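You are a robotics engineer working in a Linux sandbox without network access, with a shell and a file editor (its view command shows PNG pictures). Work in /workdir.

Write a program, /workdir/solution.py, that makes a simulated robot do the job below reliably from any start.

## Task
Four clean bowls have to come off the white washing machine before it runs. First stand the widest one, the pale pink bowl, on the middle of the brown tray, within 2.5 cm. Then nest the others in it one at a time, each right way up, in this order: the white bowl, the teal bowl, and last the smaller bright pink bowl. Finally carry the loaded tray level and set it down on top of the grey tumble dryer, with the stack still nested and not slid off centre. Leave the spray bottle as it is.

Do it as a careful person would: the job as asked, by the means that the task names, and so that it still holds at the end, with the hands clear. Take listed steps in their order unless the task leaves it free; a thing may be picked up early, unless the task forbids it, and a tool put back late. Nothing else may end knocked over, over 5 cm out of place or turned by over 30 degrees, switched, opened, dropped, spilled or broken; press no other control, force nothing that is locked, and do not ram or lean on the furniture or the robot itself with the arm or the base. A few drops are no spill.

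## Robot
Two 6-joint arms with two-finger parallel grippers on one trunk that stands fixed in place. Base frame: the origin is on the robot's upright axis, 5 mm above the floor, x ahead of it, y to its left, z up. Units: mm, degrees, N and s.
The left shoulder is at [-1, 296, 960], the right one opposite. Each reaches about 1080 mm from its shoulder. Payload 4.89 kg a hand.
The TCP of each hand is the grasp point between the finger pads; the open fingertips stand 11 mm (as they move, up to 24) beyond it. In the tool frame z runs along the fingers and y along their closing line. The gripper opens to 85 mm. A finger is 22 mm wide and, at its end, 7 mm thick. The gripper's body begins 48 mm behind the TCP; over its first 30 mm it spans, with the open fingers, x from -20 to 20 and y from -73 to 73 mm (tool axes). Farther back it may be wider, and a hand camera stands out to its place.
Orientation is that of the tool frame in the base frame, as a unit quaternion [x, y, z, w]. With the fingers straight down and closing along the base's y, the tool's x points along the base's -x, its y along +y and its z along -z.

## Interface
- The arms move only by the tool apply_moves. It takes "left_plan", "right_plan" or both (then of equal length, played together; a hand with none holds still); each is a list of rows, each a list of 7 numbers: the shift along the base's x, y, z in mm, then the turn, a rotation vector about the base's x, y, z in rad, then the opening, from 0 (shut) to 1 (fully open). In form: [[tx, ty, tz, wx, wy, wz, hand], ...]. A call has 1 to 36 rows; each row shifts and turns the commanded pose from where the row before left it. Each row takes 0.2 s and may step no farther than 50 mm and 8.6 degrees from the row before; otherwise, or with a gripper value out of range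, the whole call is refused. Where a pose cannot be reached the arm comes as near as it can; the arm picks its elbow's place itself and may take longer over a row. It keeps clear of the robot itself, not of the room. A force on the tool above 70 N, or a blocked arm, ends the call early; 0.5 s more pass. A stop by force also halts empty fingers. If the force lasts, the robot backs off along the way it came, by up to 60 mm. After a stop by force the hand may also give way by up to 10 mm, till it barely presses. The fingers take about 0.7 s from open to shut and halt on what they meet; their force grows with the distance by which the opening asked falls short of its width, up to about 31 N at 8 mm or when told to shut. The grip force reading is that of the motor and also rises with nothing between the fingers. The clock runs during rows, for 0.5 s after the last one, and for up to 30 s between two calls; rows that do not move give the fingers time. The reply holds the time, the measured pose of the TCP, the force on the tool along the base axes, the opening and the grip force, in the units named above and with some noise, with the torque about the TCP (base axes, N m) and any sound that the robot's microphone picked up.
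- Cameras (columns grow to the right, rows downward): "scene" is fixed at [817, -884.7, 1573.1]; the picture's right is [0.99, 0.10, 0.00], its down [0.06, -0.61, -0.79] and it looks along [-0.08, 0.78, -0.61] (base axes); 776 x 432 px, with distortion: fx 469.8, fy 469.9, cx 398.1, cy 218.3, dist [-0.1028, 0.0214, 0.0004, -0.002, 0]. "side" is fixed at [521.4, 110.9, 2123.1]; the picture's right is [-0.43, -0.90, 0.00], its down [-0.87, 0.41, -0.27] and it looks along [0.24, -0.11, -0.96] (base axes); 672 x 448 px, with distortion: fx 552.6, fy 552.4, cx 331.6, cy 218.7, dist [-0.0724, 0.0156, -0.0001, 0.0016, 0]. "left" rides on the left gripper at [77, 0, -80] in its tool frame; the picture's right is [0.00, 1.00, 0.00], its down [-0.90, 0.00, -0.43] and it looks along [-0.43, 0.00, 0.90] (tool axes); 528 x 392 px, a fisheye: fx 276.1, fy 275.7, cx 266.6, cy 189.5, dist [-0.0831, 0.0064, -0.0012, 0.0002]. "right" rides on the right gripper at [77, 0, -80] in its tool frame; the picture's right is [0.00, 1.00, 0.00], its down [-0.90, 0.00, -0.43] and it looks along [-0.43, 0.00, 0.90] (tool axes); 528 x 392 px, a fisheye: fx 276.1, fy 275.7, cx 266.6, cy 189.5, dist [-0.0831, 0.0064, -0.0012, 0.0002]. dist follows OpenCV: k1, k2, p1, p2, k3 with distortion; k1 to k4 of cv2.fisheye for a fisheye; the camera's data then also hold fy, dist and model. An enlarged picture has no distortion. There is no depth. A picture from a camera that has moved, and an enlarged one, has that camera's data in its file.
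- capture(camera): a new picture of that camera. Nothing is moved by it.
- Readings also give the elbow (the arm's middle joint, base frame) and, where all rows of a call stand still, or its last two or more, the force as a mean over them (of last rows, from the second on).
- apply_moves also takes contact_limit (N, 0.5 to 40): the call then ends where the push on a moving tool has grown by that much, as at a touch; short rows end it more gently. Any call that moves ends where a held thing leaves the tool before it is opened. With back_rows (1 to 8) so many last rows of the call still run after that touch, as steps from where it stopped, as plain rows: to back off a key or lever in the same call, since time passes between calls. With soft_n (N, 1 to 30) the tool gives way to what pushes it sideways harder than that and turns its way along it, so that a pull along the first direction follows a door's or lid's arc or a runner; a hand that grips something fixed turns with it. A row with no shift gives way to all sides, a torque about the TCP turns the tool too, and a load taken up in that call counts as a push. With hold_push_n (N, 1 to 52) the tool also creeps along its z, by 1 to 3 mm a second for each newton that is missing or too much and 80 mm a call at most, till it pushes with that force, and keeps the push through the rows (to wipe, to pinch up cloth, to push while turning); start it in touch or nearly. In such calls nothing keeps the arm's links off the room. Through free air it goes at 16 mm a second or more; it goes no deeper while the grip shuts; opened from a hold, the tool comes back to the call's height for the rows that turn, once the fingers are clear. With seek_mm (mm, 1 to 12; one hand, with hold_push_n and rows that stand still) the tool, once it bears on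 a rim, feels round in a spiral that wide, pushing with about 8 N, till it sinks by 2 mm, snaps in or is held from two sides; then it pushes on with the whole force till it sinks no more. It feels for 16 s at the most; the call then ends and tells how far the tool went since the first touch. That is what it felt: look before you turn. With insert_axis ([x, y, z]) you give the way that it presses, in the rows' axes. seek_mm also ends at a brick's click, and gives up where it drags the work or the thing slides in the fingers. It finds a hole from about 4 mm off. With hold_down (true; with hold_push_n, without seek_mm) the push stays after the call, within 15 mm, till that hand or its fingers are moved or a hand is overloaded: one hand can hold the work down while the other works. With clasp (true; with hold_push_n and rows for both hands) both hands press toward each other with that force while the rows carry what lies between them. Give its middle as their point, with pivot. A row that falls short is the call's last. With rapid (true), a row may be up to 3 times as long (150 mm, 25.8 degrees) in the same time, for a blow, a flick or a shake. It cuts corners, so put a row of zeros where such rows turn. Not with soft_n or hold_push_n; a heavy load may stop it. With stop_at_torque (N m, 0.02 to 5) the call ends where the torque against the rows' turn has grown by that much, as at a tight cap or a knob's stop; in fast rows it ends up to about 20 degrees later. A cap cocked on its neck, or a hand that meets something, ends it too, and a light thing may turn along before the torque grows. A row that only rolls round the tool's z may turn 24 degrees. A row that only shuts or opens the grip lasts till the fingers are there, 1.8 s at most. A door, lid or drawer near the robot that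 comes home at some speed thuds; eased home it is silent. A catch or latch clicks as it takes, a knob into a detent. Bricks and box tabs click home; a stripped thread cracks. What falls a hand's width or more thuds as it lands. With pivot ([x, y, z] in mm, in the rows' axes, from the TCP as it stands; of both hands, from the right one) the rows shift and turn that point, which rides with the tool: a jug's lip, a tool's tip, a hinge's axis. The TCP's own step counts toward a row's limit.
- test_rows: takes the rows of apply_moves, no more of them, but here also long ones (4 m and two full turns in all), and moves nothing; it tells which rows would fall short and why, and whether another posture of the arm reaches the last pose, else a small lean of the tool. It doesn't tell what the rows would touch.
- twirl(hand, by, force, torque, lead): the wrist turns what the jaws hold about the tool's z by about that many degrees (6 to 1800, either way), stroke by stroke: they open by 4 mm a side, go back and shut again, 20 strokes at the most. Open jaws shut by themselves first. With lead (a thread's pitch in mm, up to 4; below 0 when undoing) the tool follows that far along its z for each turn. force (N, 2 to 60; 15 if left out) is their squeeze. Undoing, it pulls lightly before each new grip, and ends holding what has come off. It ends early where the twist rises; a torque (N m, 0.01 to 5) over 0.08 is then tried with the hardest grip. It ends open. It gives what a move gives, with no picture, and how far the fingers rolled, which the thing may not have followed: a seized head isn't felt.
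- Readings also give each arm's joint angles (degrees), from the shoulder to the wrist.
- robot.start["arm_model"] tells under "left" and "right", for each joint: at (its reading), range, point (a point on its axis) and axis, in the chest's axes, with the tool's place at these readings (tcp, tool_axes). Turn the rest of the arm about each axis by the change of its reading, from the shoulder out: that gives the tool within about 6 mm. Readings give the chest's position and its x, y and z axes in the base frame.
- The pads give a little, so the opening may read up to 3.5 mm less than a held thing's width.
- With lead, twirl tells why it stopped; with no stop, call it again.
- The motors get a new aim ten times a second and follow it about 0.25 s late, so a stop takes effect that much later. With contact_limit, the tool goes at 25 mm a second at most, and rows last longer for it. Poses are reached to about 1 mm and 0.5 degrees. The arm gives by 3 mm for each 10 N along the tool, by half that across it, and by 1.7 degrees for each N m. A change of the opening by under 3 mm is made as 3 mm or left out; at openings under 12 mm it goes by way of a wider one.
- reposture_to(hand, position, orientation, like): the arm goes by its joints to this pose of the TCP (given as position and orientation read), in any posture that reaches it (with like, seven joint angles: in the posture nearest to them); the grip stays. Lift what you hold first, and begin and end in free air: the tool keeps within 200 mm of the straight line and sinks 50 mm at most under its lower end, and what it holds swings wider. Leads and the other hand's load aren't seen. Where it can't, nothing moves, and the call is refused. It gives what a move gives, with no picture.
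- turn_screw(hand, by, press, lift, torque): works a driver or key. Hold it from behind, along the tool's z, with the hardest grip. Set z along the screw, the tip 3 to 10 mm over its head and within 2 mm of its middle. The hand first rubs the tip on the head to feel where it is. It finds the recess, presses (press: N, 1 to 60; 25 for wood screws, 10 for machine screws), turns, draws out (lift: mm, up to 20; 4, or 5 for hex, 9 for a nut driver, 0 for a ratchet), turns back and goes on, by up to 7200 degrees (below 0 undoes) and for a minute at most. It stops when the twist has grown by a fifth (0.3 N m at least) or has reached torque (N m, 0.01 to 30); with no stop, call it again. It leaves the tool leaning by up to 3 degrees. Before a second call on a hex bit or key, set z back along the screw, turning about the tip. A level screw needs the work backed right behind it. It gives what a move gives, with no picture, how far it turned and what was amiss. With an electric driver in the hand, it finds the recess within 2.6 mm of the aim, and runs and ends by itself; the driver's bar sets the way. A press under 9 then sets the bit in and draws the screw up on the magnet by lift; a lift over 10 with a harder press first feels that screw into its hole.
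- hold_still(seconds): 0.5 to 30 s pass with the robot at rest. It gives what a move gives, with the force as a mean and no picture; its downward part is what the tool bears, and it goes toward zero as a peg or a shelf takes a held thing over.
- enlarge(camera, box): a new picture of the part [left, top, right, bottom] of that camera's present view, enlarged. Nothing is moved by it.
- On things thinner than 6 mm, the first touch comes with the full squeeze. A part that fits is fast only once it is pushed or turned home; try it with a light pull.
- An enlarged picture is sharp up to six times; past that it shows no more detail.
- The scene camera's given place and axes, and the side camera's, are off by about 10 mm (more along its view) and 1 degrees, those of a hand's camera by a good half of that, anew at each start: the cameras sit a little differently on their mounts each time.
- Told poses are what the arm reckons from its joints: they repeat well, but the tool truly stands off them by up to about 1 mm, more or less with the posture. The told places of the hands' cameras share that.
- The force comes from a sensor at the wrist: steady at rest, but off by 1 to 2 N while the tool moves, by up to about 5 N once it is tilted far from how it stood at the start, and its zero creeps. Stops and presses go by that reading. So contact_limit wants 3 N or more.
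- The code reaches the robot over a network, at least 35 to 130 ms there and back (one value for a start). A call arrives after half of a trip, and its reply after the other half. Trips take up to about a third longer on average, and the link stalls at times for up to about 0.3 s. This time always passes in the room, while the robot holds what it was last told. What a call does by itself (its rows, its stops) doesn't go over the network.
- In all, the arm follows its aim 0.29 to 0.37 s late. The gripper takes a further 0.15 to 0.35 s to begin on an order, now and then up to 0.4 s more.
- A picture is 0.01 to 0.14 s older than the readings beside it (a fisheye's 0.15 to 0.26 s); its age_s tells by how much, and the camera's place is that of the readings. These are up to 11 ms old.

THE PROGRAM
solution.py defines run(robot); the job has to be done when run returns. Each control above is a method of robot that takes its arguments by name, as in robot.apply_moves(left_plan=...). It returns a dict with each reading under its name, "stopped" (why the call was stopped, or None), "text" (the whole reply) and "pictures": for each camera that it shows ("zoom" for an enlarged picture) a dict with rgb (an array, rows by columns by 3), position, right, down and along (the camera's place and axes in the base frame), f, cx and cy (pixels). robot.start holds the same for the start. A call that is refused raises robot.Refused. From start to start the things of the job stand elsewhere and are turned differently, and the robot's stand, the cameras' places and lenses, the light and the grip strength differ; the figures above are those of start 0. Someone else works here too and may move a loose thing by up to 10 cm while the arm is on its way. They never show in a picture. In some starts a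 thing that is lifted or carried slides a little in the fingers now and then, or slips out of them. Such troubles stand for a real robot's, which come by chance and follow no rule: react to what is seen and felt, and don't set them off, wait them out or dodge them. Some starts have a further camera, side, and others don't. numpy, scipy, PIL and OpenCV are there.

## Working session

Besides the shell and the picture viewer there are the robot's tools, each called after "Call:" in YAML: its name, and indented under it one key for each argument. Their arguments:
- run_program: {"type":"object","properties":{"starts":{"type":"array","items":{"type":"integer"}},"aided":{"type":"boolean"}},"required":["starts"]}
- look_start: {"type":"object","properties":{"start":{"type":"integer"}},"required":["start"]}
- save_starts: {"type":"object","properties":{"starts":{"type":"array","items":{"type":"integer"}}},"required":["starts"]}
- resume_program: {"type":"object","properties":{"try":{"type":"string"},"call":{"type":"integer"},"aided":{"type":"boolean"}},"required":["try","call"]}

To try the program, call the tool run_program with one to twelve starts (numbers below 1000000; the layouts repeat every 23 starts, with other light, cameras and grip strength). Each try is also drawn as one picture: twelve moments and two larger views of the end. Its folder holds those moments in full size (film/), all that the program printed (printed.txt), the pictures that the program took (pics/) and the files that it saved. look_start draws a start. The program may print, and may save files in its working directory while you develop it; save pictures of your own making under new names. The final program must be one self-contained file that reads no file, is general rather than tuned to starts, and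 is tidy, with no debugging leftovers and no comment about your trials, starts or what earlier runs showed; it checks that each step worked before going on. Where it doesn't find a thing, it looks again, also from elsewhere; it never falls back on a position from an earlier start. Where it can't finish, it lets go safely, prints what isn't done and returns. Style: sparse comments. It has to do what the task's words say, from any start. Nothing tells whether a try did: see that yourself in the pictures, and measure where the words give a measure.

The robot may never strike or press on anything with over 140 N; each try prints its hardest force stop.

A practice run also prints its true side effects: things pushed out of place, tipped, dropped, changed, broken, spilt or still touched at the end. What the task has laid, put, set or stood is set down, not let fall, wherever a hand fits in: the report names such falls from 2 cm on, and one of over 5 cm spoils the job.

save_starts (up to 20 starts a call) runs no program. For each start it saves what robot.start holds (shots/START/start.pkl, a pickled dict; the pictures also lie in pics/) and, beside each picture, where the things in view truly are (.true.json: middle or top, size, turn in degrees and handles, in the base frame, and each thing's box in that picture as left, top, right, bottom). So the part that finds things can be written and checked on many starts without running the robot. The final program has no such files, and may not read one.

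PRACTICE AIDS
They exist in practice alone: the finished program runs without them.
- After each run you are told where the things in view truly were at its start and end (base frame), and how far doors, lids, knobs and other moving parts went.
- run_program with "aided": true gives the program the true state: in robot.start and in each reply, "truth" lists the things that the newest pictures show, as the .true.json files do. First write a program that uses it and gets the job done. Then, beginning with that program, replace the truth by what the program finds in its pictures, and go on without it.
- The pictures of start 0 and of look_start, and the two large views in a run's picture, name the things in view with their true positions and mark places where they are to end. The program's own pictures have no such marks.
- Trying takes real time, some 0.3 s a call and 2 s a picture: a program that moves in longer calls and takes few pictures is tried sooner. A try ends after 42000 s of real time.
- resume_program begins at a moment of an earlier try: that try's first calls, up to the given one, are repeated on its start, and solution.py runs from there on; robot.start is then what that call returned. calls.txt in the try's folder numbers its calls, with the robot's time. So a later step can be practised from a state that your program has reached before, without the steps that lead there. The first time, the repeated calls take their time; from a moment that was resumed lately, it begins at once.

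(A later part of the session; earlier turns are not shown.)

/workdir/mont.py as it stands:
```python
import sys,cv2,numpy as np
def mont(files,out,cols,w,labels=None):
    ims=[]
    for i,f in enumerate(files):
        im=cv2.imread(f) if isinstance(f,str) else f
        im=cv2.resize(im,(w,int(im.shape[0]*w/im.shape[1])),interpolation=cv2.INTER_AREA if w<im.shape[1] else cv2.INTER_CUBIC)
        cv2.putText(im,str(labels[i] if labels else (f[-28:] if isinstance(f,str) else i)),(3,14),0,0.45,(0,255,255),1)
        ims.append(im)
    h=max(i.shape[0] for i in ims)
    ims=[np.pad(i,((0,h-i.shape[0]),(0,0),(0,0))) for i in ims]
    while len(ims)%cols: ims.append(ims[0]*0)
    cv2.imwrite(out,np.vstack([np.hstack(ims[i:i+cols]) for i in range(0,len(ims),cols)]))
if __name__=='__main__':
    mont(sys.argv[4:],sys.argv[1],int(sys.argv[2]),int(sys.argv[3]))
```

```bash
cd /workdir && cat src/5_plan.py
```

```text
# ---------------------------------------------------------------- planning

STANDOFF = 45.0
BOWL_LIFT, TRAY_LIFT = 34.0, 25.0


def pinch(lean, sway, side):
    """Tool axes that pinch a wall facing +x: leaning out over it and swayed along it."""
    return turn(0, lean, 0) @ turn(sway, 0, 0) @ turn(0, 0, side * np.pi / 2) @ turn(np.pi, 0, 0)


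def rim_grasp(bowl, around, extra, sway, side):
    """Tool poses in the bowl's frame; extra is lean beyond that of the wall."""
    wall = turn(0, 0, around) @ shift(bowl.radius - 2.8, 0, 0) @ turn(0, bowl.flare, 0) @ shift(0, 0, -bowl.depth / 2)
    return wall @ pinch(extra, sway, side) @ shift(0, 0, bowl.depth / 2 - TIP - 6 * abs(np.sin(sway)))


def tray_grasp(site, lean, sway, side):
    """Tool poses in the tray's frame that pinch its wall at (x, y, facing), fingertips just clear."""
    axes = pinch(lean, sway, side)
    corners = apply(axes, grid((-11, 11), np.outer((-1, 1), (TRAY_OPENING / 2, TRAY_OPENING / 2 + 7)).ravel(), [0]))
    height = 1.2 + (np.where(corners[..., 0] < 0, TRAY_FLOOR, 0) - corners[..., 2]).max(axis=-1)
    inward = (TRAY_HEIGHT - height) / 2 * np.tan(lean)
    return level_pose([*site[:2], 0, site[2]]) @ shift(-inward, 0, height) @ axes @ shift(0, 0, -TIP)


def withdrawn(tool, distance):
    """The tool drawn up off a wall between its fingers."""
    closing = tool[..., :3, 1]
    return pose_of(distance * unit(UP - closing * closing[..., 2:])) @ tool


def edge_margin(trays, room, box):
    """How far the tray stays inside the edges of a top."""
    corners = apply(inverse(room) @ trays, TRAY_CORNERS)[..., :2]
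    return np.minimum(corners - box[0, :2], box[1, :2] - corners).min(axis=(-1, -2))


TRAY_OPENING = 22.0
END, SIDE = TRAY_HALF - TRAY_WALL / 2
# Places on the tray's wall as (x, y, facing, cost); the second hand takes the opposite one.
TRAY_SITES = [(END, y, 0, abs(y) / 60) for y in (0, -25, 25, -50, 50)]
TRAY_SITES += [(x, SIDE, np.pi / 2, 1.2) for x in (-100, 100)]
TRAY_STYLES = grid(np.array([0, 8, 16, 24, 32]) * DEG, np.array([0, -15, 15, -30, 30, -45, 45, -57, 57]) * DEG, (-1, 1))
TRAY_STYLE_COSTS = length(TRAY_STYLES[:, :2] / [12 * DEG, 35 * DEG]) ** 2


class Planner:
    """Chooses grasps, viewpoints and routes that the arms can reach without touching anything."""

    def __init__(self, rig, world):
        self.rig, self.world = rig, world
        self.setbacks = 0

    def varied(self, costs):
        """The costs, shuffled a little after repeated setbacks so that something else is tried."""
        return costs + np.clip(self.setbacks - 1, 0, 3) * 0.6 * RNG.random(np.shape(costs))

    def gap(self, hand, postures, opening=TRAVEL_OPENING, alone=True, **options):
        arm = self.rig.arms[hand]
        gap = np.full(postures.shape[:-1], -np.inf)
        usable = arm.slack(postures) > -2 * DEG
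        if usable.any():
            balls = arm.balls(postures[usable], opening)
            gaps = [self.world.gap(balls, **options), arm.own_gap(balls)]
            if not alone:
                gaps.append(balls_gap(balls, self.rig.balls(OTHER[hand])) - 15)
            gap[usable] = np.min(gaps, axis=0)
        return gap

    def strain(self, hand, poses, least=2.0, ample=15.0, **options):
        """Cost of tool poses: zero when at ease, infinite when out of reach or too near anything."""
        postures = self.rig.arms[hand].solve(poses)
        slack, gap = Arm.slack(postures), self.gap(hand, postures, **options)
        cost = np.clip(1 - slack / (16 * DEG), 0, 1) ** 2 + np.clip((ample - gap) / (ample - least), 0, 1) ** 2
        return np.where((slack > 0) & (gap > least), 1.5 * cost, np.inf)

    def effort(self, hand, poses):
        return length(self.rig.arms[hand].solve(poses) - self.rig.posture(hand))

    def route(self, hand, goal):
        """Legs of tool poses that bring the empty hand to the goal, or None."""
        arm, opening = self.rig.arms[hand], max(self.rig.width(hand), TRAVEL_OPENING)
        ends = np.array([self.rig.aim[hand], goal])
        postures = arm.solve(ends)
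        end_gaps = self.gap(hand, postures, opening, alone=False)

        def is_free(margin, states):
            wanted = np.minimum(margin, (end_gaps - 3 + 2.4 * margin * cdist(states, postures)).min(axis=1))
            return self.gap(hand, states, opening, alone=False) > wanted

        for margin in (25, 10) if end_gaps[1] > 0 else ():
            steps = RNG.normal((0, 0, 60, 0, 0, 0), (140, 140, 70, 0.2, 0.2, 0.2), (400, 6)) * RNG.random((400, 1))
            near = ends[RNG.integers(2, size=len(steps))]
            nearby = arm.solve(pose_of(place(near) + steps[:, :3], rotation(steps[:, 3:]) @ near[:, :3, :3]))
            between = RNG.normal(postures[0] + RNG.random((200, 1)) * (postures[1] - postures[0]), 0.35)
            legs = find_route(*postures, RNG.permutation(np.vstack([nearby, between])), partial(is_free, margin),
                              np.array([1, 1, 1.3, 2, 2, 5]) * DEG)
            if legs:
                return [arm.tool(leg) for leg in legs]
        return None

    def viewpoints(self, hand, target, avoid=None, distance=340.0):
        """Tool poses, best first, that show the target and stay clear of the other hand's poses."""
        around, steep, far = grid(np.arange(0, 360, 15) * DEG, np.array([15, 30, 42, 54, 66]) * DEG,
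                                  distance * np.array([0.85, 1, 1.25, 1.6, 2.1])).T
        eye = target + far[:, None] * (np.sin(steep)[:, None] * heading(around) + np.cos(steep)[:, None] * UP)
        poses = pose_of(eye) @ turn(0, 0, around) @ pinch(steep - 15 * DEG, 0, 0) @ shift(-77, 0, 80)
        cost = self.strain(hand, poses, 35, 70) + 2.5 * abs(np.log(far / distance)) + abs(steep - 35 * DEG)
        cost = self.varied(cost + 0.3 * self.effort(hand, poses))
        arm, other = self.rig.arms[hand], self.rig.arms[OTHER[hand]]
        taken = self.rig.aim[OTHER[hand]][None]
        others = other.balls(other.solve(taken if avoid is None else np.concatenate([taken, avoid])))
        for i in np.flatnonzero(np.isfinite(cost)):
            sight = np.linspace(eye[i], target, 12)[:-3]
            cost[i] += 1.5 * (balls_gap((sight, np.zeros(len(sight))), others)[-1] < 25)
            shelved = box_gap(apply(inverse(self.world.room), sight), SHELF).min() < 30
            if shelved or balls_gap(arm.balls(arm.solve(poses[i])), others).min() < 60:
                cost[i] = np.inf
        return poses[ranked(cost)]

    def hover(self, bowl, point):
        """The height of the rim at which a held bowl clears what stands at a point."""
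        world = self.world
        rims = [place(pose)[2] + other.radius * np.sin(tilt_of(pose)) for other, pose in world.bowls.items()
                if other != bowl and apart(place(pose), point) < bowl.radius + other.radius - 5]
        return max([world.top + BOWL_LIFT] + [rim + 14 for rim in rims]) + bowl.height

    def bowl_grasps(self, bowl, seat):
        """(hand, tool pose), best first, from which the bowl can be taken to the seat."""
        extras, sways = np.arange(0, 41, 8) * DEG, np.array([0, -18, 18]) * DEG
        arounds, options = np.arange(0, 360, 15) * DEG, []
        targets = shift(*seat[:2], [[seat[2]], [self.hover(bowl, seat)]])
        pose = self.world.bowls[bowl]
        for hand, sway, side in product(HANDS, sways, (-1, 1)):
            setting = targets @ rim_grasp(bowl, arounds, 0, sway, side)
            set_cost = self.strain(hand, setting, ignore=[bowl, *self.world.stack_at(seat)], tops=False).max(axis=0)
            around, extra = grid(arounds, extras).T
            poses = pose @ rim_grasp(bowl, around - yaw_of(pose), extra, sway, side)
            cost = self.strain(hand, poses, ignore=self.world.stack_at(place(pose)), tops=False)
            cost += self.strain(hand, poses @ shift(0, 0, -STANDOFF)) + 0.15 * self.effort(hand, poses)
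            cost += extra / (12 * DEG) + abs(sway) / (14 * DEG) + 12 * heading(around) @ pose[:3, 2]
            cost = self.varied(cost + (set_cost + 0.3 * abs(wrap(around[:, None] - arounds))).min(axis=1))
            options += [(cost[i], hand, poses[i]) for i in ranked(cost)[:3]]
        return [option[1:] for option in sorted(options, key=lambda option: option[0])]

    def free_seats(self, bowl):
        """Bare places on the tops for the bowl's rim, those best in reach of both hands first."""
        world = self.world
        seats = apply(world.room, grid(np.arange(-200, 150, 35), np.arange(WASHER[0, 1], -150, 35), [bowl.height]))
        free = (world.inset(seats) > 65) & (world.off_tray(seats) > bowl.radius + 20)
        for other, pose in world.bowls.items():
            free &= (apart(seats, place(pose)) > bowl.radius + other.radius + 25) | (other == bowl)
        return seats[np.argsort(np.max([apart(seats, arm.base) for arm in self.rig.arms.values()], axis=0) + 1e4 * ~free)]

    def bowl_way(self, hand, bowl, grasp, seat):
        """Legs of tool poses that bring a held bowl low to the side of its seat, and legs on over it."""
        world, arm, hover = self.world, self.rig.arms[hand], self.hover(bowl, seat)
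        now = self.rig.aim[hand] @ inverse(grasp)
        tilt = difference(np.eye(4), inverse(righted(now)) @ now)[3:]
        # A state is the rim's x, y, z and yaw, and the share of its present tilt that is left.
        start = np.r_[place(now)[:2], self.hover(bowl, place(now)), yaw_of(righted(now)), 1]
        radius = min(apart(place(now), seat), bowl.radius + BOWLS[0].radius + 22)
        others = {other: pose for other, pose in world.bowls.items() if other != bowl}

        def tools(states):
            return level_pose(states[..., :4]) @ pose_of((0, 0, 0), rotation(states[..., 4:] * tilt)) @ grasp

        def is_free(states):
            free = self.gap(hand, arm.solve(tools(states)), bowl.wall, ignore=[bowl]) > least
            free &= world.over_tops(states[:, :3]) > min(60, world.over_tops(np.array([start[:3], seat])).min() - 1)
            for other, pose in others.items():
                above = states[:, 2] - place(pose)[2] - bowl.height - other.radius * np.sin(tilt_of(pose))
                wanted = min(bowl.radius + other.radius + 14, apart(start[:3], place(pose)) - 1)
                free &= (above > 6) | (apart(states[:, :3], place(pose)) > wanted)
            return free

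        least = min(5, self.gap(hand, arm.solve(tools(start[None])), bowl.wall, ignore=[bowl])[0] - 2)
        spin, swing = grid(np.arange(-270, 271, 15) * DEG, np.array([0, -30, 30, -60, 60, -100, 100]) * DEG).T
        over = [*seat[:2], hover, start[3], 0] + np.outer(spin, [0, 0, 0, 1, 0])
        high = over + np.pad(radius * heading(bearing(start[:3] - seat) + swing), ((0, 0), (0, 2)))
        low, seated = high.copy(), over.copy()
        high[:, 2], low[:, 2], seated[:, 2] = max(hover, start[2]), start[2], seat[2]
        stops = tools(np.stack([low, high, over, seated], axis=1))
        ignore = [bowl, *world.stack_at(seat)]
        cost = self.strain(hand, stops, opening=RELEASE_OPENING, ignore=ignore, tops=False).max(axis=1)
        rolled = arm.solve(stops)[..., 5] - self.rig.posture(hand)[5]
        cost[(abs(rolled + spin[:, None]).max(axis=1) > np.pi) | ~is_free(low)] = np.inf
        for i in ranked(cost + 0.3 * abs(spin) + 0.4 * abs(swing))[:12]:
            onward = [np.linspace(low[i], high[i], 6), np.linspace(high[i], over[i], 12)]
            if is_free(np.vstack(onward)).all():
                nodes = RNG.normal(start + RNG.random((500, 1)) * (low[i] - start), (110, 110, 0, 0.3, 0))
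                nodes[::4, 2] += 45
                legs = find_route(start, low[i], nodes, is_free, np.array([8, 8, 2, 3 * DEG, 0.3]))
                if legs:
                    return [[tools(leg) for leg in part] for part in (legs, onward)]
        return None

    def tray_holds(self, tray):
        """For each hand and place on the wall: the grasps in the tray's frame that it can take, with costs."""
        holds = {}
        for hand, (index, site), flip in product(HANDS, enumerate(TRAY_SITES), (0, 1)):
            grasps = turn(0, 0, flip * np.pi) @ tray_grasp(site, *TRAY_STYLES.T)
            cost = self.varied(TRAY_STYLE_COSTS + site[3] + self.hold_strain(hand, tray, grasps))
            holds[hand, index, flip] = grasps[np.isfinite(cost)], cost[np.isfinite(cost)]
        return holds

    def with_tray_at(self, tray):
        world = copy(self.world)
        world.move_tray(tray)
        return Planner(self.rig, world)

    def hold_strain(self, hand, tray, grasps):
        poses = np.stack([tray @ grasps, withdrawn(tray @ grasps, STANDOFF)])
        return self.with_tray_at(tray).strain(hand, poses, 0, 10, opening=TRAY_OPENING, tops=False).max(axis=0)

    def can_lead(self, grasps, trays):
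        """Whether the hands can come down, follow the tray and leave, clear of the room and of each other."""
        balls = []
        for hand, grasp in grasps.items():
            tools = shift(0, 0, TRAY_LIFT) @ trays @ grasp
            ends = withdrawn(trays[[0, -1]] @ grasp, STANDOFF)
            states = self.rig.arms[hand].solve(np.concatenate([ends[:1], tools, ends[1:]]))
            if abs(np.diff(states, axis=0)).max() > 1 or self.gap(hand, states, 4, ignore=BOWLS, tops=False).min() < 0:
                return False
            balls.append(self.rig.arms[hand].balls(states))
        return len(balls) < 2 or balls_gap(*balls).min() > 20

    def tray_carry(self, tray):
        """The best (grasps of both hands, goal) for carrying the tray to the dryer, or None."""
        goals, costs = self.dryer_places(tray)
        holds, best, least = self.tray_holds(tray), None, np.inf
        pairs = [[holds[hand, index, flip ^ k] for k, hand in enumerate(HANDS)]
                 for index, flip in product(range(len(TRAY_SITES)), (0, 1))]
        pairs = [pair for pair in pairs if all(len(cost) for _, cost in pair)]
        for i, pair in product(ranked(costs), pairs):
            if costs[i] + sum(cost.min() for _, cost in pair) > least - 0.5:
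                continue
            if any(Arm.slack(self.rig.arms[hand].solve(goals[i] @ grasps)).max() < 0
                   for hand, (grasps, _) in zip(HANDS, pair)):
                continue
            left, right = (cost + self.hold_strain(hand, goals[i], grasps) for hand, (grasps, cost) in zip(HANDS, pair))
            total = (left[:, None] + right + costs[i]).ravel()
            for k in ranked(total)[:10]:
                grasps = dict(zip(HANDS, (pair[0][0][k // len(right)], pair[1][0][k % len(right)])))
                if total[k] < least and self.can_lead(grasps, line(tray, goals[i], 14)):
                    best, least = (grasps, goals[i]), total[k]
        return best

    def dryer_places(self, tray):
        """Poses for the tray on the dryer, with costs that favour little turning and room to the edges."""
        world = self.world
        yaws = np.r_[yaw_of(tray) - yaw_of(world.room), np.arange(0, 360, 15) * DEG]
        margins = (12, 28, 50, 85, 130)
        front, side, yaw = grid(margins, margins, yaws[abs(wrap(yaws - yaws[0])) < 125 * DEG]).T
        corner = apply(turn(0, 0, yaw), TRAY_CORNERS).min(axis=1)
        middle = (DRYER[0] + vector(front, side, 0) - corner) * [1, 1, 0]
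        poses = world.room @ level_pose(np.c_[middle, yaw])
        cost = abs(wrap(yaw - yaws[0])) + length(place(poses - tray)) / 400 + 35 / np.minimum(front, side)
        for point in apply(world.room, np.pad(world.clutter, ((0, 0), (0, 1)))):
            cost[box_gap(apply(inverse(poses), point[None])[:, 0, :2], [-TRAY_HALF, TRAY_HALF]) < 55] = np.inf
        return poses, cost

    def tray_slide(self, tray):
        """(grasp of one hand, goal) for sliding the tray on the washer to where both can take it, or None."""
        room, holds = self.world.room, self.tray_holds(tray)
        yaws = yaw_of(tray) - yaw_of(room) + np.arange(-40, 41, 20) * DEG
        goals = room @ level_pose(grid(WASHER[0, 0] + [95, 135], WASHER[1, 1] - [145, 200, 260], [0], yaws))
        travel = length(apply(goals - tray, TRAY_CORNERS)).max(axis=1)
        for goal in goals[ranked(np.where(edge_margin(goals, room, WASHER) > -20, travel, np.inf))]:
            if self.tray_carry(goal):
                options = [(cost, {hand: grasp}) for (hand, *_), (grasps, costs) in holds.items()
                           for grasp, cost in zip(grasps, costs + self.hold_strain(hand, goal, grasps)) if cost < np.inf]
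                for _, grasps in sorted(options, key=lambda option: option[0])[:10]:
                    if self.can_lead(grasps, line(tray, goal)):
                        return grasps, goal
        return None
```

```bash
cd /workdir && cat src/6_job.py; cat exp/devwrap.py; cat ev.sh
```

```text
# ---------------------------------------------------------------- the job

class Job:
    def __init__(self, robot):
        self.rig = Rig(robot)
        self.world = World(None)
        self.eyes, self.plan = Lookout(self.rig, self.world), Planner(self.rig, self.world)
        self.step = "finding the tray and the bowls"

    def go(self, hand, goal):
        """Bring an empty hand to the goal; False if there is no way or it was stopped."""
        legs = self.plan.route(hand, goal)
        self.rig.opening[hand] = TRAVEL_OPENING
        return bool(legs) and not any(self.rig.follow({hand: leg}, FAST) for leg in legs)

    def watch(self, hand, target, **options):
        return any(self.go(hand, pose) for pose in self.plan.viewpoints(hand, target, **options)[:4])

    def seek(self, bowl=None):
        """Look from one place after another till the bowl, or else the tray, is found."""
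        for attempt in range(12):
            views = self.eyes.look(*HANDS)
            found = self.eyes.locate_tray(views)
            if self.eyes.locate_bowl(bowl, views) if bowl else found:
                return
            last = self.world.bowls.get(bowl) if bowl else self.world.tray
            anywhere = self.world.spot(WASHER, *RNG.uniform(0.2, 0.8, 2))
            self.plan.setbacks += 1
            self.watch(HANDS[attempt % 2], anywhere if last is None or attempt > 3 else place(last))
        raise Unfinished(f"the {bowl.name if bowl else 'tray'} was not found")

    def get_bearings(self):
        """Calibrate the hand cameras and find the furniture; returns the views that served."""
        rig, pictures = self.rig, self.rig.robot.start["pictures"]
        for swing in (40, -80, 120, 0):
            ready = [hand in rig.mounts or rig.calibrate(hand, pictures.get(hand)) for hand in HANDS]
            views = [rig.view(camera, pictures.get(camera)) for camera in ("scene", *HANDS)]
            self.world.room = search_room(views)
            if all(ready) and self.world.room is not None:
                return views
            rig.move({hand: rig.aim[hand] @ turn(0, 0, swing * DEG) for hand in HANDS}, FAST)
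            pictures = {}
        raise Unfinished("the washing machine and the dryer were not found")

    def survey(self):
        world, eyes = self.world, self.eyes
        earlier = self.get_bearings()
        world.note_clutter(earlier)
        self.watch("left", world.spot(DRYER, 0.45, 0.2), distance=480)
        self.watch("right", world.spot(WASHER, 0.5, 0.4), distance=450)
        earlier += eyes.look(*HANDS)
        self.watch("left", world.spot(WASHER, 0.5, 0.6), distance=450)
        views = eyes.look(*HANDS)
        if not eyes.locate_tray(earlier[1:] + views):
            self.seek()
            earlier, views = earlier + views, eyes.look(*HANDS)
        world.room[2, 3] = place(world.tray)[2]
        world.room = fit(partial(room_score, earlier[1:] + views), world.room, (20, 20, 0, 0, 0, 2),
                         (8, 8, 4, 4, 4, 2, 2, 2), pivot=shift(0, -320, 0))
        world.note_clutter(earlier + views)
        for bowl in sorted(BOWLS, key=lambda bowl: -length(bowl.tint[:2])):
            eyes.locate_bowl(bowl, views, earlier[1:-1])

    def choose_move(self, bowl):
        """The bowl to take next, its grasps, and a bare place for it if it can't go straight to its seat."""
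        top = self.world.uppermost(bowl)
        for aside in [None] * (top == bowl) + list(self.plan.free_seats(top)[:40:4]):
            options = self.plan.bowl_grasps(top, self.world.seat(top) if aside is None else aside)
            if options:
                return top, options, aside
        raise Unfinished(f"the {top.name} is out of reach")

    def approach(self, bowl, options):
        """Bring a hand before the bowl while the other watches the tray; returns it with its grasp."""
        for hand, tool in options[:8]:
            before = tool @ shift(0, 0, -STANDOFF)
            there = pose_of(place(self.world.tray - self.world.bowls[bowl]) + 110 * UP) @ tool
            self.watch(OTHER[hand], place(self.world.tray), avoid=np.array([tool, before, there]))
            if self.go(hand, before):
                return hand, inverse(self.world.bowls[bowl]) @ tool
        raise Unfinished(f"there is no clear way to the {bowl.name}")

    def pick(self, hand, bowl, grasp):
        """Pinch the rim and lift; returns the bowl's pose in the tool frame, or None."""
        rig, world = self.rig, self.world
        expected = world.bowls[bowl] @ grasp
        views = self.eyes.look(*HANDS)
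        self.eyes.locate_tray(views)
        self.eyes.review(views)
        if self.eyes.missing or length(place(world.bowls[bowl] @ grasp - expected)) > 12:
            return None
        rig.move({hand: expected @ shift(0, 0, -bowl.depth - 12)}, SLOW)
        found = self.eyes.locate_bowl(bowl, self.eyes.look(hand))
        tool = world.bowls[bowl] @ grasp
        gap = self.plan.gap(hand, rig.arms[hand].solve(tool[None]), ignore=world.stack_at(place(world.bowls[bowl])), tops=False)
        if found and gap > 0 and length(place(tool - expected)) < 12 and not rig.move({hand: tool}, 2 * CREEP, touch=True):
            rig.grip([hand], 0)
        if not rig.holds(hand) or rig.width(hand) > bowl.wall + 8:
            self.release(hand, bowl, world.bowls[bowl])
            return None
        centre = place(world.bowls[bowl])
        rig.raise_by([hand], max(self.plan.hover(bowl, centre) - centre[2], 10), SLOW)
        # The pads turn the bowl about the pinched spot till its wall lies flat between them.
        out = unit(place(grasp) * [1, 1, 0])
        wall = pose_of((bowl.radius - 5) * out - bowl.depth / 2 * UP)
        extra = np.arcsin(abs(grasp[2, 1])) - bowl.flare
        return inverse(grasp) @ wall @ turn(*(extra * np.cross(UP, out))) @ inverse(wall)

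    def see_held(self, hand, bowl, held, views):
        """How the bowl now sits in the fingers."""
        tool, pivot = self.rig.measured(hand), inverse(held) @ shift(0, 0, TIP - 6)
        for spread in ((3, 1, 3, 3, 4, 3), (6, 2, 6, 8, 14, 6)):
            pose = self.eyes.measure_bowl(bowl, views, tool @ held, spread, pivot=pivot)
            if pose is not None:
                return inverse(tool) @ pose
        return held

    def put(self, hand, bowl, held, aside):
        """Take the held bowl to its seat, or aside, looking again before each stage."""
        rig, world = self.rig, self.world
        for stage in range(10):
            if not rig.holds(hand):
                break
            views = self.eyes.look(*HANDS)
            held = self.see_held(hand, bowl, held, views)
            world.bowls[bowl] = rig.measured(hand) @ held
            tray_seen = self.eyes.locate_tray(views)
            self.eyes.review(views, bowl)
            seat = world.seat(bowl) if aside is None else aside
            if stage < 6 and (self.eyes.missing or not tray_seen and bowl == BOWLS[0]):
                self.plan.setbacks += 2
                self.watch(OTHER[hand], place(world.tray))
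            elif apart(place(rig.aim[hand] @ held), seat) < 15:
                if self.lower(hand, bowl, held, seat, 5 + 1.5 * stage):
                    break
            elif aside is None and world.next_bowl() != bowl or not self.convey(hand, bowl, held, seat, stage > 0):
                aside = self.plan.free_seats(bowl)[stage]
        else:
            rig.raise_by([hand], world.top + bowl.height - 8 - place(rig.aim[hand] @ held)[2], CREEP, touch=True)
        self.release(hand, bowl, rig.measured(hand) @ held)

    def convey(self, hand, bowl, held, seat, all_the_way):
        """Carry the bowl to the side of the seat or all the way over it; False if there is no way."""
        way = self.plan.bowl_way(hand, bowl, inverse(held), seat)
        if way is None:
            return False
        beside, onward = way
        self.watch(OTHER[hand], place(self.world.tray), avoid=np.concatenate([leg[::-4][::-1] for leg in beside + onward]))
        for leg in beside + onward * all_the_way:
            if not self.rig.holds(hand) or self.rig.follow({hand: leg}, CARRY):
                break
        return True

    def lower(self, hand, bowl, held, seat, leeway):
        """Let the bowl down till it touches; if that is not at its seat, lift it again."""
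        rig = self.rig
        pose = righted(rig.aim[hand] @ held)
        if bowl == BOWLS[1]:  # leave room for the outer finger inside the wide bowl
            seat = seat + 3 * heading(bearing(place(pose - rig.aim[hand])))
        seated = pose_of(seat, pose[:3, :3]) @ inverse(held)
        above = shift(0, 0, self.plan.hover(bowl, seat) - seat[2]) @ seated
        if not rig.move({hand: above}, SLOW) and not rig.move({hand: shift(0, 0, 7) @ seated}, 2 * CREEP, touch=True):
            rig.raise_by([hand], -13, CREEP / 2, touch=True)
        if rig.holds(hand) and place(rig.measured(hand) - seated)[2] > leeway:
            rig.move({hand: above}, SLOW)
            return False
        return True

    def release(self, hand, bowl, pose):
        self.rig.grip([hand], max(RELEASE_OPENING, self.rig.width(hand) + 6))
        self.rig.move({hand: self.rig.aim[hand] @ shift(0, 0, -STANDOFF)}, SLOW)
        self.world.bowls[bowl] = pose
        self.eyes.missing.add(bowl)

    def bring(self, bowl):
        bowl, options, aside = self.choose_move(bowl)
        hand, grasp = self.approach(bowl, options)
        held = self.pick(hand, bowl, grasp)
        if held is not None:
            self.put(hand, bowl, held, aside)

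    def take_tray(self, grasps, goal):
        """Pinch the tray's wall with the given hands; False if it had moved or was missed."""
        rig, world, expected = self.rig, self.world, self.world.tray
        above = {hand: withdrawn(expected @ grasp, STANDOFF) for hand, grasp in grasps.items()}
        for order in (list(grasps), list(grasps)[::-1]):
            if any(length(place(rig.aim[hand] - above[hand])) > 40 for hand in grasps):
                self.watch(OTHER[order[0]], place(expected), avoid=np.array([above[order[0]]] + [goal @ grasps[order[0]]] * (len(grasps) < 2)))
            if all(self.go(hand, above[hand]) for hand in order):
                break
        else:
            raise Unfinished("there is no clear way to the tray")
        if not self.eyes.locate_tray(self.eyes.look(*HANDS)):
            return False
        if length(apply(world.tray, TRAY_CORNERS) - apply(expected, TRAY_CORNERS)).max() > 10:
            return False
        rig.opening.update(dict.fromkeys(grasps, TRAY_OPENING))
        tools = {hand: world.tray @ grasp for hand, grasp in grasps.items()}
        rig.move({hand: withdrawn(tool, 24) for hand, tool in tools.items()}, SLOW)
        if rig.move(tools, CREEP, touch=True):
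            rig.raise_by(grasps, 1, CREEP)
        if all(length(place(rig.measured(hand) - tool)) < 6 for hand, tool in tools.items()):
            rig.grip(grasps, 0)
        if all(rig.holds(hand) for hand in grasps):
            return True
        self.leave_tray(grasps)
        return False

    def leave_tray(self, hands):
        self.rig.grip(hands, TRAY_OPENING - 4)
        self.rig.move({hand: withdrawn(self.rig.aim[hand], STANDOFF) for hand in hands}, SLOW)

    def carry(self):
        """Carry the tray with both hands; if only one can reach it, that one slides it nearer first."""
        rig, world = self.rig, self.world
        plan = self.plan.tray_carry(world.tray) or self.plan.tray_slide(world.tray)
        if plan is None:
            raise Unfinished("the hands cannot both reach the tray")
        grasps, goal = plan
        if not self.take_tray(grasps, goal):
            return
        grasps = {hand: inverse(world.tray) @ rig.aim[hand] for hand in grasps}
        lift = TRAY_LIFT if len(grasps) == 2 else 0.0
        trays = shift(0, 0, lift) @ line(world.tray, goal, 30)
        if not rig.raise_by(grasps, lift, 2 * CREEP) and all(rig.holds(hand) for hand in grasps):
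            rig.follow({hand: trays @ grasp for hand, grasp in grasps.items()}, 2 * SLOW)
        self.set_tray_down(grasps)

    def set_tray_down(self, grasps):
        """Lower the tray where it is till each hand that still holds it has felt it land."""
        rig, world = self.rig, self.world

        def height(hand):
            return place(rig.aim[hand] - grasps[hand])[2] - world.top

        rig.move({hand: shift(0, 0, -height(hand)) @ rig.aim[hand] for hand in grasps if rig.holds(hand)}, CREEP, touch=True)
        for hand in grasps:
            if rig.holds(hand) and height(hand) > 2:
                rig.raise_by([hand], -height(hand), CREEP, touch=True)
        hand = min(grasps, key=height)
        tray = rig.aim[hand] @ inverse(grasps[hand])
        world.move_tray(level_pose([*place(tray)[:2], world.top, yaw_of(tray)]))
        self.leave_tray(grasps)

    def work(self):
        world = self.world
        self.survey()
        for _ in range(30):
            for bowl in BOWLS:
                if bowl in self.eyes.missing:
                    self.seek(bowl)
            step = world.next_step()
            self.plan.setbacks = self.plan.setbacks + 1 if step == self.step else 0
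            self.step, world.settled = step, tuple(takewhile(world.is_seated, BOWLS))
            if world.next_bowl():
                self.bring(world.next_bowl())
                continue
            if not world.is_delivered():
                self.carry()
            for hand in [hand for hand in HANDS if not self.watch(hand, place(world.tray), distance=400)]:
                self.watch(hand, place(world.tray))
            self.seek()
            self.seek(BOWLS[-1])
            if world.next_step() is None:
                return
        raise Unfinished("too many attempts failed")

    def let_go(self):
        """Set down whatever is held and draw the hands back from it."""
        hands = [hand for hand in HANDS if self.rig.holds(hand)]
        if hands:
            self.rig.raise_by(hands, -150, CREEP, touch=True)
            self.leave_tray(hands)


def run(robot):
    job = Job(robot)
    try:
        job.work()
    except (Unfinished, robot.Refused) as trouble:
        print(f"Not done: {job.step}, and what follows it ({trouble}).")
        job.let_go()


# ---- development wrapper
import pickle as _pk, json as _js
_DEV={'truth':None,'log':[],'ids':{},'n':0}
import builtins as _bi, time as _time
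def print(*a):
    if str(a[0]).startswith('Not done'): _bi.print(*a)
    with open('dev.txt','a') as f: _bi.print(*a,file=f)
np.set_printoptions(precision=1,suppress=True,linewidth=170)
def _true(what):
    th=_DEV['truth']
    if th is None: return None
    if what in('room','tray'):
        t=th.get(what)
        return t and level_pose([*(t.get('top') or [*t['centre'][:2],t['foot_top_z'][0]]),(t['yaw']+(90 if what=='room' else 0))*DEG])
    t=th.get(BOWLS.index(what))
    return t and (np.array([*t['centre'][:2],(t['centre'][2]+np.mean(t['foot_top_z']))/2+what.height/2 if t['tilt']==0 else t['centre'][2]+what.height/2]),t['tilt'])
def _absorb(r):
    tr=r.get('truth')
    if not tr: return
    th=_DEV['truth']=dict(_DEV['truth'] or {})
    before=dict(th)
    mix=[t for t in tr if t['name']=='mixing bowl']
    for t in tr:
        k={'manicure bowl':0,'rinse bowl':1,'stone tray':'tray','tumble dryer top':'room'}.get(t['name'])
        if k is not None: th[k]=t
    if len(mix)==2: th[2],th[3]=mix
    elif len(mix)==1 and 2 in th: th[min((2,3),key=lambda k:np.linalg.norm(np.subtract(th[k]['centre'],mix[0]['centre'])))]=mix[0]
    hands=[r.get(h+'_position') or _DEV['pos'][i] for i,h in enumerate(HANDS)]; old=_DEV.get('pos',hands); _DEV['pos']=hands
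    for k in th:
        if k!='room' and k in before:
            d=np.subtract(th[k]['centre'],before[k]['centre'])
            if length(d)>25 and not _DEV.get('shut'): print('[%d]'%_DEV['n'],'JUMP',k,d,'yaw',th[k]['yaw']-before[k]['yaw'],'hands',[int(length(np.subtract(p,before[k]['centre']))) for p in old+hands])
def note(tag,what,pose,views,values,shown,ok,quiet=False):
    t=_true(what); name=getattr(what,'name',what); msg=''; err=None
    if isinstance(what,str):
        if t is not None: err=place(pose)-place(t); msg='err %s yaw %.1f'%(err,wrap(2*(yaw_of(pose)-yaw_of(t)))/2/DEG)
    else:
        if t is not None: err=place(pose)-what.height/2*(pose[:3,2]-UP)-t[0]; msg='err %s tilt %d/'%(err,t[1])
        msg+='%.1f'%(tilt_of(pose)/DEG)
    if not quiet: print('[%d]'%_DEV['n'],tag,name,np.round(place(pose)).astype(int),msg,'q',' '.join('%.2f'%v for v in values),'seen %.2f'%shown[1],'ok' if ok else 'NO')
    if t is not None:
        for v in views: _DEV['ids'].setdefault(id(v.lens),v.lens)
        _DEV['log'].append(dict(n=_DEV['n'],tag=tag,what=name,pose=pose,true=t,err=err,values=values,shown=shown,ok=ok,views=[dict(id=id(v.lens),pose=v.pose,white=v.white,clear=np.packbits(v.clear)) for v in views],truth=_DEV['truth']))
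def _hook(cls,name,after):
    old=getattr(cls,name)
    def new(self,*a,**k):
        r=old(self,*a,**k); after(self,r,*a); return r
    setattr(cls,name,new)
import sys as _sys
def _caller():
    f=_sys._getframe(); names=[]
    while f: names.append(f.f_code.co_name); f=f.f_back
    return '/'.join([n for n in names if n in('survey','pick','see_held','put','review','seek','take_tray')][::-1])
def _say(*a): print('[%d]'%_DEV['n'],*a)
def _state():
    th=_DEV['truth']
    return th and [tuple(int(x) for x in np.subtract(th[k]['centre'],th['tray']['centre']))+(th[k]['tilt'],) for k in range(4) if k in th]
_hook(Lookout,'tray_ok',lambda s,r,views,pose,values,shown: note(_caller(),'tray',pose,views,values,shown,r))
_hook(Lookout,'bowl_ok',lambda s,r,bowl,views,pose,values,shown: note(_caller(),bowl,pose,views,values,shown,r))
_hook(Lookout,'gone',lambda s,r,bowl,views,pose,values,shown: note('gone?',bowl,pose,views,values,shown,not r,not r))
def _fused(s,r,bowl,*a):
    t=_true(bowl)
    if r is not None and t is not None: _say('  fused',_caller(),bowl.name,'err',place(r)-bowl.height/2*(r[:3,2]-UP)-t[0],'tilt %d/%.1f'%(t[1],tilt_of(r)/DEG))
_hook(Lookout,'measure_bowl',_fused)
_hook(Job,'survey',lambda s,r: _true('room') is not None and _say('room err',place(s.world.room-_true('room')),'%.1f'%(wrap(yaw_of(s.world.room)-yaw_of(_true('room')))/DEG),'clutter',len(s.world.clutter)))
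_hook(Job,'approach',lambda s,r,bowl,o: _say('== approach',bowl.name,r[0],'lean %.0f sway %.0f'%(np.arcsin(abs(r[1][2,1]))/DEG,np.arcsin(r[1][2,0])/DEG)))
_hook(Job,'lower',lambda s,r,hand,bowl,held,seat,lee: _say('lowered',r,place(s.rig.measured(hand)@held)-seat,s.rig.readings[hand+'_wrist_force'],_state()))
_hook(Job,'go',lambda s,r,hand,goal: r or _say('GO FAILED',hand,place(goal)))
_hook(Job,'watch',lambda s,r,hand,goal: r or _say('WATCH FAILED',hand,goal))
_hook(Rig,'grip',lambda s,r,hands,o: _say('grip',o,[(s.width(h),s.readings[h+'_wrist_force']) for h in hands],_state() if o else ''))
_hook(Rig,'follow',lambda s,r,*a: r and 'fell short' in r and _say('SHORT',r))
_hook(Planner,'bowl_way',lambda s,r,*a: r is None and _say('NO WAY'))
_hook(Planner,'tray_carry',lambda s,r,t: _say('== carry plan',r and ([(place(g).round(),'lean %.0f sway %.0f'%(np.arcsin(abs(g[2,1]))/DEG,np.arcsin(g[2,0])/DEG)) for g in r[0].values()],'margin %.0f'%edge_margin(r[1],s.world.room,DRYER))))
def _tray(s,r,paths,*a):
    if len(paths)==2 and not any(s.opening.values()): _say('two hands',r,[(s.width(h),s.readings[h+'_wrist_force']) for h in HANDS],_DEV['truth'] and [_DEV['truth']['tray'][k] for k in('foot_top_z','tilt')])
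_hook(Rig,'follow',_tray)
class _Spy:
    def __init__(s,r): s._r=r; s.start=r.start; s.Refused=r.Refused; _absorb(r.start)
    def __getattr__(s,n):
        def f(**k):
            _DEV['n']+=1; r=getattr(s._r,n)(**k)
            if n=='apply_moves': _DEV['shut']=any(p[0][6]==0 for h,p in k.items() if h.endswith('_plan'))
            _absorb(r)
            if r.get('stopped') and 'changed by as much' not in r['stopped']: print('[%d]'%_DEV['n'],'STOP',r['stopped'][:110])
            if n=='apply_moves':
                extra=[l for l in r['text'].split('\n') if not l.startswith(('t:','left','right','chest','stopped'))]
                if extra: print('[%d]'%_DEV['n'],'TEXT',' | '.join(extra)[:200])
            return r
        return f
_run=run
def run(robot):
    try: _run(_Spy(robot))
    finally:
        _say('END',_state()); _bi.print('END',_state(),'cpu %.0f'%_time.process_time())
        if _DEV['log']: _pk.dump(dict(log=_DEV['log'],views=_DEV['ids'],start={k:v for k,v in robot.start.items()}),open('log.pkl','wb'))
# odd events of a run
grep -E "FAILED|STOP|SHORT|TEXT| NO$|NO WAY|JUMP|lowered False|Not done" runs/$1*/dev.txt | sed 's/.dev.txt//; s/runs.//' | cut -c1-165
```

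```bash
cd /workdir && cat ed.py logv.py && ls runs | tail -30 && grep -h " tray " runs/01[4-7]*/dev.txt | awk '{print}' | grep -E "NO$" | cut -c1-160; grep -h "take_tray tray" runs/01[4-7]*/dev.txt | cut -c1-160; du -sh runs; df -h . | tail -1
```

```text
import re
def swap(path,name,new):
    """replace top-level def/class or a method (name with leading 4 spaces in new)"""
    s=open(path).read(); new=new.strip('\n')
    ind=re.match(r' *',new).group()
    m=re.search(r'^(%s@\w+\n)?%s(def|class) %s\b.*\n(?:(?:%s[ ]+.*)?\n)*'%(ind,ind,name,ind),s,re.M)
    assert m,name
    old=m.group(); tail=old[len(old.rstrip('\n')):]
    open(path,'w').write(s[:m.start()]+(new+tail if new else '')+s[m.end():])
def sub(path,a,b):
    s=open(path).read(); assert s.count(a)==1,(s.count(a),a); open(path,'w').write(s.replace(a,b))
import pickle,glob,numpy as np,cv2,sys
import core as C
from mont import mont
np.set_printoptions(precision=2,suppress=True,linewidth=170)
BY={b.name:b for b in C.BOWLS}
def load(run):
    f=glob.glob(f'runs/{run}*/**/log.pkl',recursive=True)[0] if not run.endswith('.pkl') else run
    d=pickle.load(open(f,'rb'))
    def V(x):
        v=C.View(d['views'][x['id']]); v.pose=x['pose']; v.white=x['white']; v.clear=np.unpackbits(x['clear'])[:v.clear.size].reshape(v.clear.shape); return v
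    return d['log'],V,d['start']
def circle(pose,r,z=0,n=90):
    a=np.linspace(0,2*np.pi,n); return C.apply(pose,r*C.heading(a)+[0,0,z])
def shape(what,pose):
    if what=='tray':
        c=np.array([[-1,-1],[1,-1],[1,1],[-1,1],[-1,-1]])*C.TRAY_HALF
        p=np.linspace(c[:-1],c[1:],20,axis=1).reshape(-1,2)
        return [C.apply(pose,np.c_[p,np.full(len(p),z)]) for z in (22,0)]
    if what=='room':
        return [C.apply(pose,C.border(b,40)[0]) for b in (C.WASHER,C.DRYER)]
    return [circle(pose,BY[what].radius)]
def draw(v,items,k=3,crop=None,mask=False):
    im=cv2.resize(np.ascontiguousarray(v.lens['rgb'][...,::-1]),None,fx=k,fy=k,interpolation=cv2.INTER_CUBIC)
    if mask:
        cs,_=cv2.findContours(cv2.resize(v.clear,None,fx=k,fy=k,interpolation=cv2.INTER_NEAREST),cv2.RETR_LIST,cv2.CHAIN_APPROX_SIMPLE); cv2.drawContours(im,cs,-1,(0,200,200),1)
    allp=[]
    for pts,col in items:
        px=(v.project(pts)+0.5)*k-0.5; allp.append(px)
        for p in px:
            if np.abs(p).max()<5000: cv2.circle(im,tuple(np.round(p*16).astype(int)),16,col,-1,cv2.LINE_AA,4)
    if crop:
        p=np.vstack(allp); c=(p.min(0)+p.max(0))/2; h=min(max(np.ptp(p,axis=0))/2+crop,max(im.shape)/2)
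        M=np.array([[1,0,h-c[0]],[0,1,h-c[1]]]); im=cv2.warpAffine(im,np.round(M),(int(2*h),int(2*h)))
    return im
def true_pose(e):
    return e['true'] if e['what'] in('tray','room') else C.pose_of(e['true'][0])
def show(items,cols,w):
    ims=[];lab=[]
    for e,V in items:
        for k in e['views']:
            v=V(k); it=[(p,(0,255,0)) for p in shape(e['what'],true_pose(e))]+[(p,(255,0,0)) for p in shape(e['what'],e['pose'])]
            if v.read(v.clear,v.project(it[-1][0])).any(): ims.append(draw(v,it,2,50,True)); lab.append(f"{e['n']} {e['tag']} {e['what']} {e['ok']} {e['values']}")
    mont(ims,'tmp/v.png',cols,w,lab)
if __name__=='__main__':
    log,V,_=load(sys.argv[1])
    show([(e,V) for e in log if eval(sys.argv[4],{'np':np},e)],int(sys.argv[2]),int(sys.argv[3]))
012_start0
012_start19
012_start2
012_start5
013_start0
014_start0
015_start1
015_start13
015_start2
015_start3
015_start5
015_start6
016_start13
016_start15
016_start18
016_start19
016_start21
016_start22
016_start3
016_start4
016_start6
016_start7
017_start10
017_start11
017_start15
017_start18
017_start19
017_start21
017_start8
017_start9
[105] pick tray [794 -69 848] err [ 8.5 -0.1 -5.3] yaw -1.5 q 0.40 0.61 0.81 seen 1.12 NO
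[111] put tray [795 -68 848] err [ 9.2  0.6 -5.3] yaw -1.4 q 0.42 0.62 0.81 seen 1.17 NO
[111] put tray [795 -68 848] err [ 9.3  0.7 -5.3] yaw -1.5 q 0.42 0.62 0.81 seen 1.17 NO
[144] take_tray tray [506 528 854] err [-3.   6.2 -2. ] yaw -0.1 q 0.62 0.33 0.58 seen 0.71 NO
[144] take_tray tray [508 524 854] err [-1.1  2.1 -2. ] yaw -0.2 q 0.62 0.67 0.39 seen 0.71 NO
[158] take_tray tray [506 529 854] err [-3.3  6.7 -2. ] yaw 0.3 q 0.64 0.34 0.62 seen 0.67 NO
[158] take_tray tray [508 524 854] err [-1.4  2.3 -2. ] yaw 0.1 q 0.64 0.70 0.39 seen 0.71 NO
[174] take_tray tray [506 529 854] err [-3.4  6.6 -2. ] yaw 0.1 q 0.64 0.34 0.62 seen 0.67 NO
[174] take_tray tray [508 523 854] err [-1.2  1.3 -2. ] yaw -0.3 q 0.62 0.69 0.42 seen 0.71 NO
[134] take_tray tray [787 -63 838] err [ 1.2  0.4 -4. ] yaw -0.1 q 0.72 0.68 0.71 seen 1.00 ok
[132] take_tray tray [755 -79 838] err [ 0.9 -1.1 -3.3] yaw -0.4 q 0.73 0.71 0.76 seen 1.04 ok
[134] take_tray tray [ 541 -553  854] err [ 1.9 -2.  -4.3] yaw -0.6 q 0.55 0.74 0.61 seen 1.00 ok
[159] take_tray tray [608  65 853] err [-0.2 -2.7 -4. ] yaw -0.3 q 0.59 0.53 0.63 seen 0.88 ok
[134] take_tray tray [ 791 -140  847] err [ 0.2  0.  -3.5] yaw 0.2 q 0.62 0.57 0.62 seen 1.08 ok
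[170] take_tray tray [ 449 -626  853] err [-0.2 -2.  -1.7] yaw -0.2 q 0.71 0.48 0.60 seen 1.00 ok
[184] take_tray tray [781  49 847] err [ 0.3  0.2 -1.7] yaw 0.0 q 0.70 0.63 0.73 seen 1.00 ok
[154] take_tray tray [743 116 849] err [ 0.2  1.6 -2.3] yaw -1.3 q 0.66 0.48 0.49 seen 1.00 ok
[176] take_tray tray [734 207 849] err [ 0.5 -0.1 -2.3] yaw -0.7 q 0.68 0.53 0.67 seen 1.00 ok
[134] take_tray tray [788 -68 848] err [ 1.9  1.1 -5.3] yaw 0.4 q 0.62 0.70 0.70 seen 1.04 ok
[156] take_tray tray [748  33 844] err [ 0.1 -0.5 -4.7] yaw 0.2 q 0.70 0.63 0.69 seen 1.00 ok
[134] take_tray tray [606  69 853] err [-1.8 -0.9 -4.2] yaw -0.7 q 0.50 0.42 0.47 seen 1.12 ok
[136] take_tray tray [777 -34 856] err [ 0.2 -0.5 -2.3] yaw -0.0 q 0.70 0.64 0.77 seen 1.00 ok
[146] take_tray tray [ 720 -164  852] err [-0.9  0.7 -2.2] yaw -0.1 q 0.70 0.67 0.68 seen 1.00 ok
[157] take_tray tray [ 723 -126  839] err [ 3.  -1.6 -1.9] yaw -0.1 q 0.60 0.59 0.65 seen 1.00 ok
[147] take_tray tray [ 447 -619  854] err [-0.8 -0.7 -0.9] yaw 0.1 q 0.60 0.64 0.64 seen 1.00 ok
[147] take_tray tray [675 206 849] err [ 0.6  0.  -1.3] yaw -1.2 q 0.50 0.67 0.69 seen 1.08 ok
[144] take_tray tray [506 528 854] err [-3.   6.2 -2. ] yaw -0.1 q 0.62 0.33 0.58 seen 0.71 NO
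[144] take_tray tray [508 524 854] err [-1.1  2.1 -2. ] yaw -0.2 q 0.62 0.67 0.39 seen 0.71 NO
[158] take_tray tray [506 529 854] err [-3.3  6.7 -2. ] yaw 0.3 q 0.64 0.34 0.62 seen 0.67 NO
[158] take_tray tray [508 524 854] err [-1.4  2.3 -2. ] yaw 0.1 q 0.64 0.70 0.39 seen 0.71 NO
[174] take_tray tray [506 529 854] err [-3.4  6.6 -2. ] yaw 0.1 q 0.64 0.34 0.62 seen 0.67 NO
[174] take_tray tray [508 523 854] err [-1.2  1.3 -2. ] yaw -0.3 q 0.62 0.69 0.42 seen 0.71 NO
[188] take_tray tray [509 522 854] err [-0.5 -0.2 -2. ] yaw 0.0 q 0.65 0.54 0.50 seen 0.88 ok
[145] take_tray tray [779  47 850] err [-0.8 -1.2  0.6] yaw 0.2 q 0.67 0.63 0.73 seen 1.00 ok
[149] take_tray tray [698  16 845] err [ 0.5 -0.5 -2.6] yaw 0.8 q 0.60 0.61 0.64 seen 1.00 ok
[146] take_tray tray [745 -76 852] err [-0.7 -1.5 -2.6] yaw -0.0 q 0.72 0.69 0.76 seen 1.08 ok
2.5G	runs
/dev/vda        252G  4.0G   78G   5% /
```

```bash
cd /workdir && python logv.py 017_start19 4 450 "what=='tray' and n in (144,188)"; grep -l "\[105\] pick tray \[794" runs/*/dev.txt
```

```text
runs/016_start3/dev.txt
```

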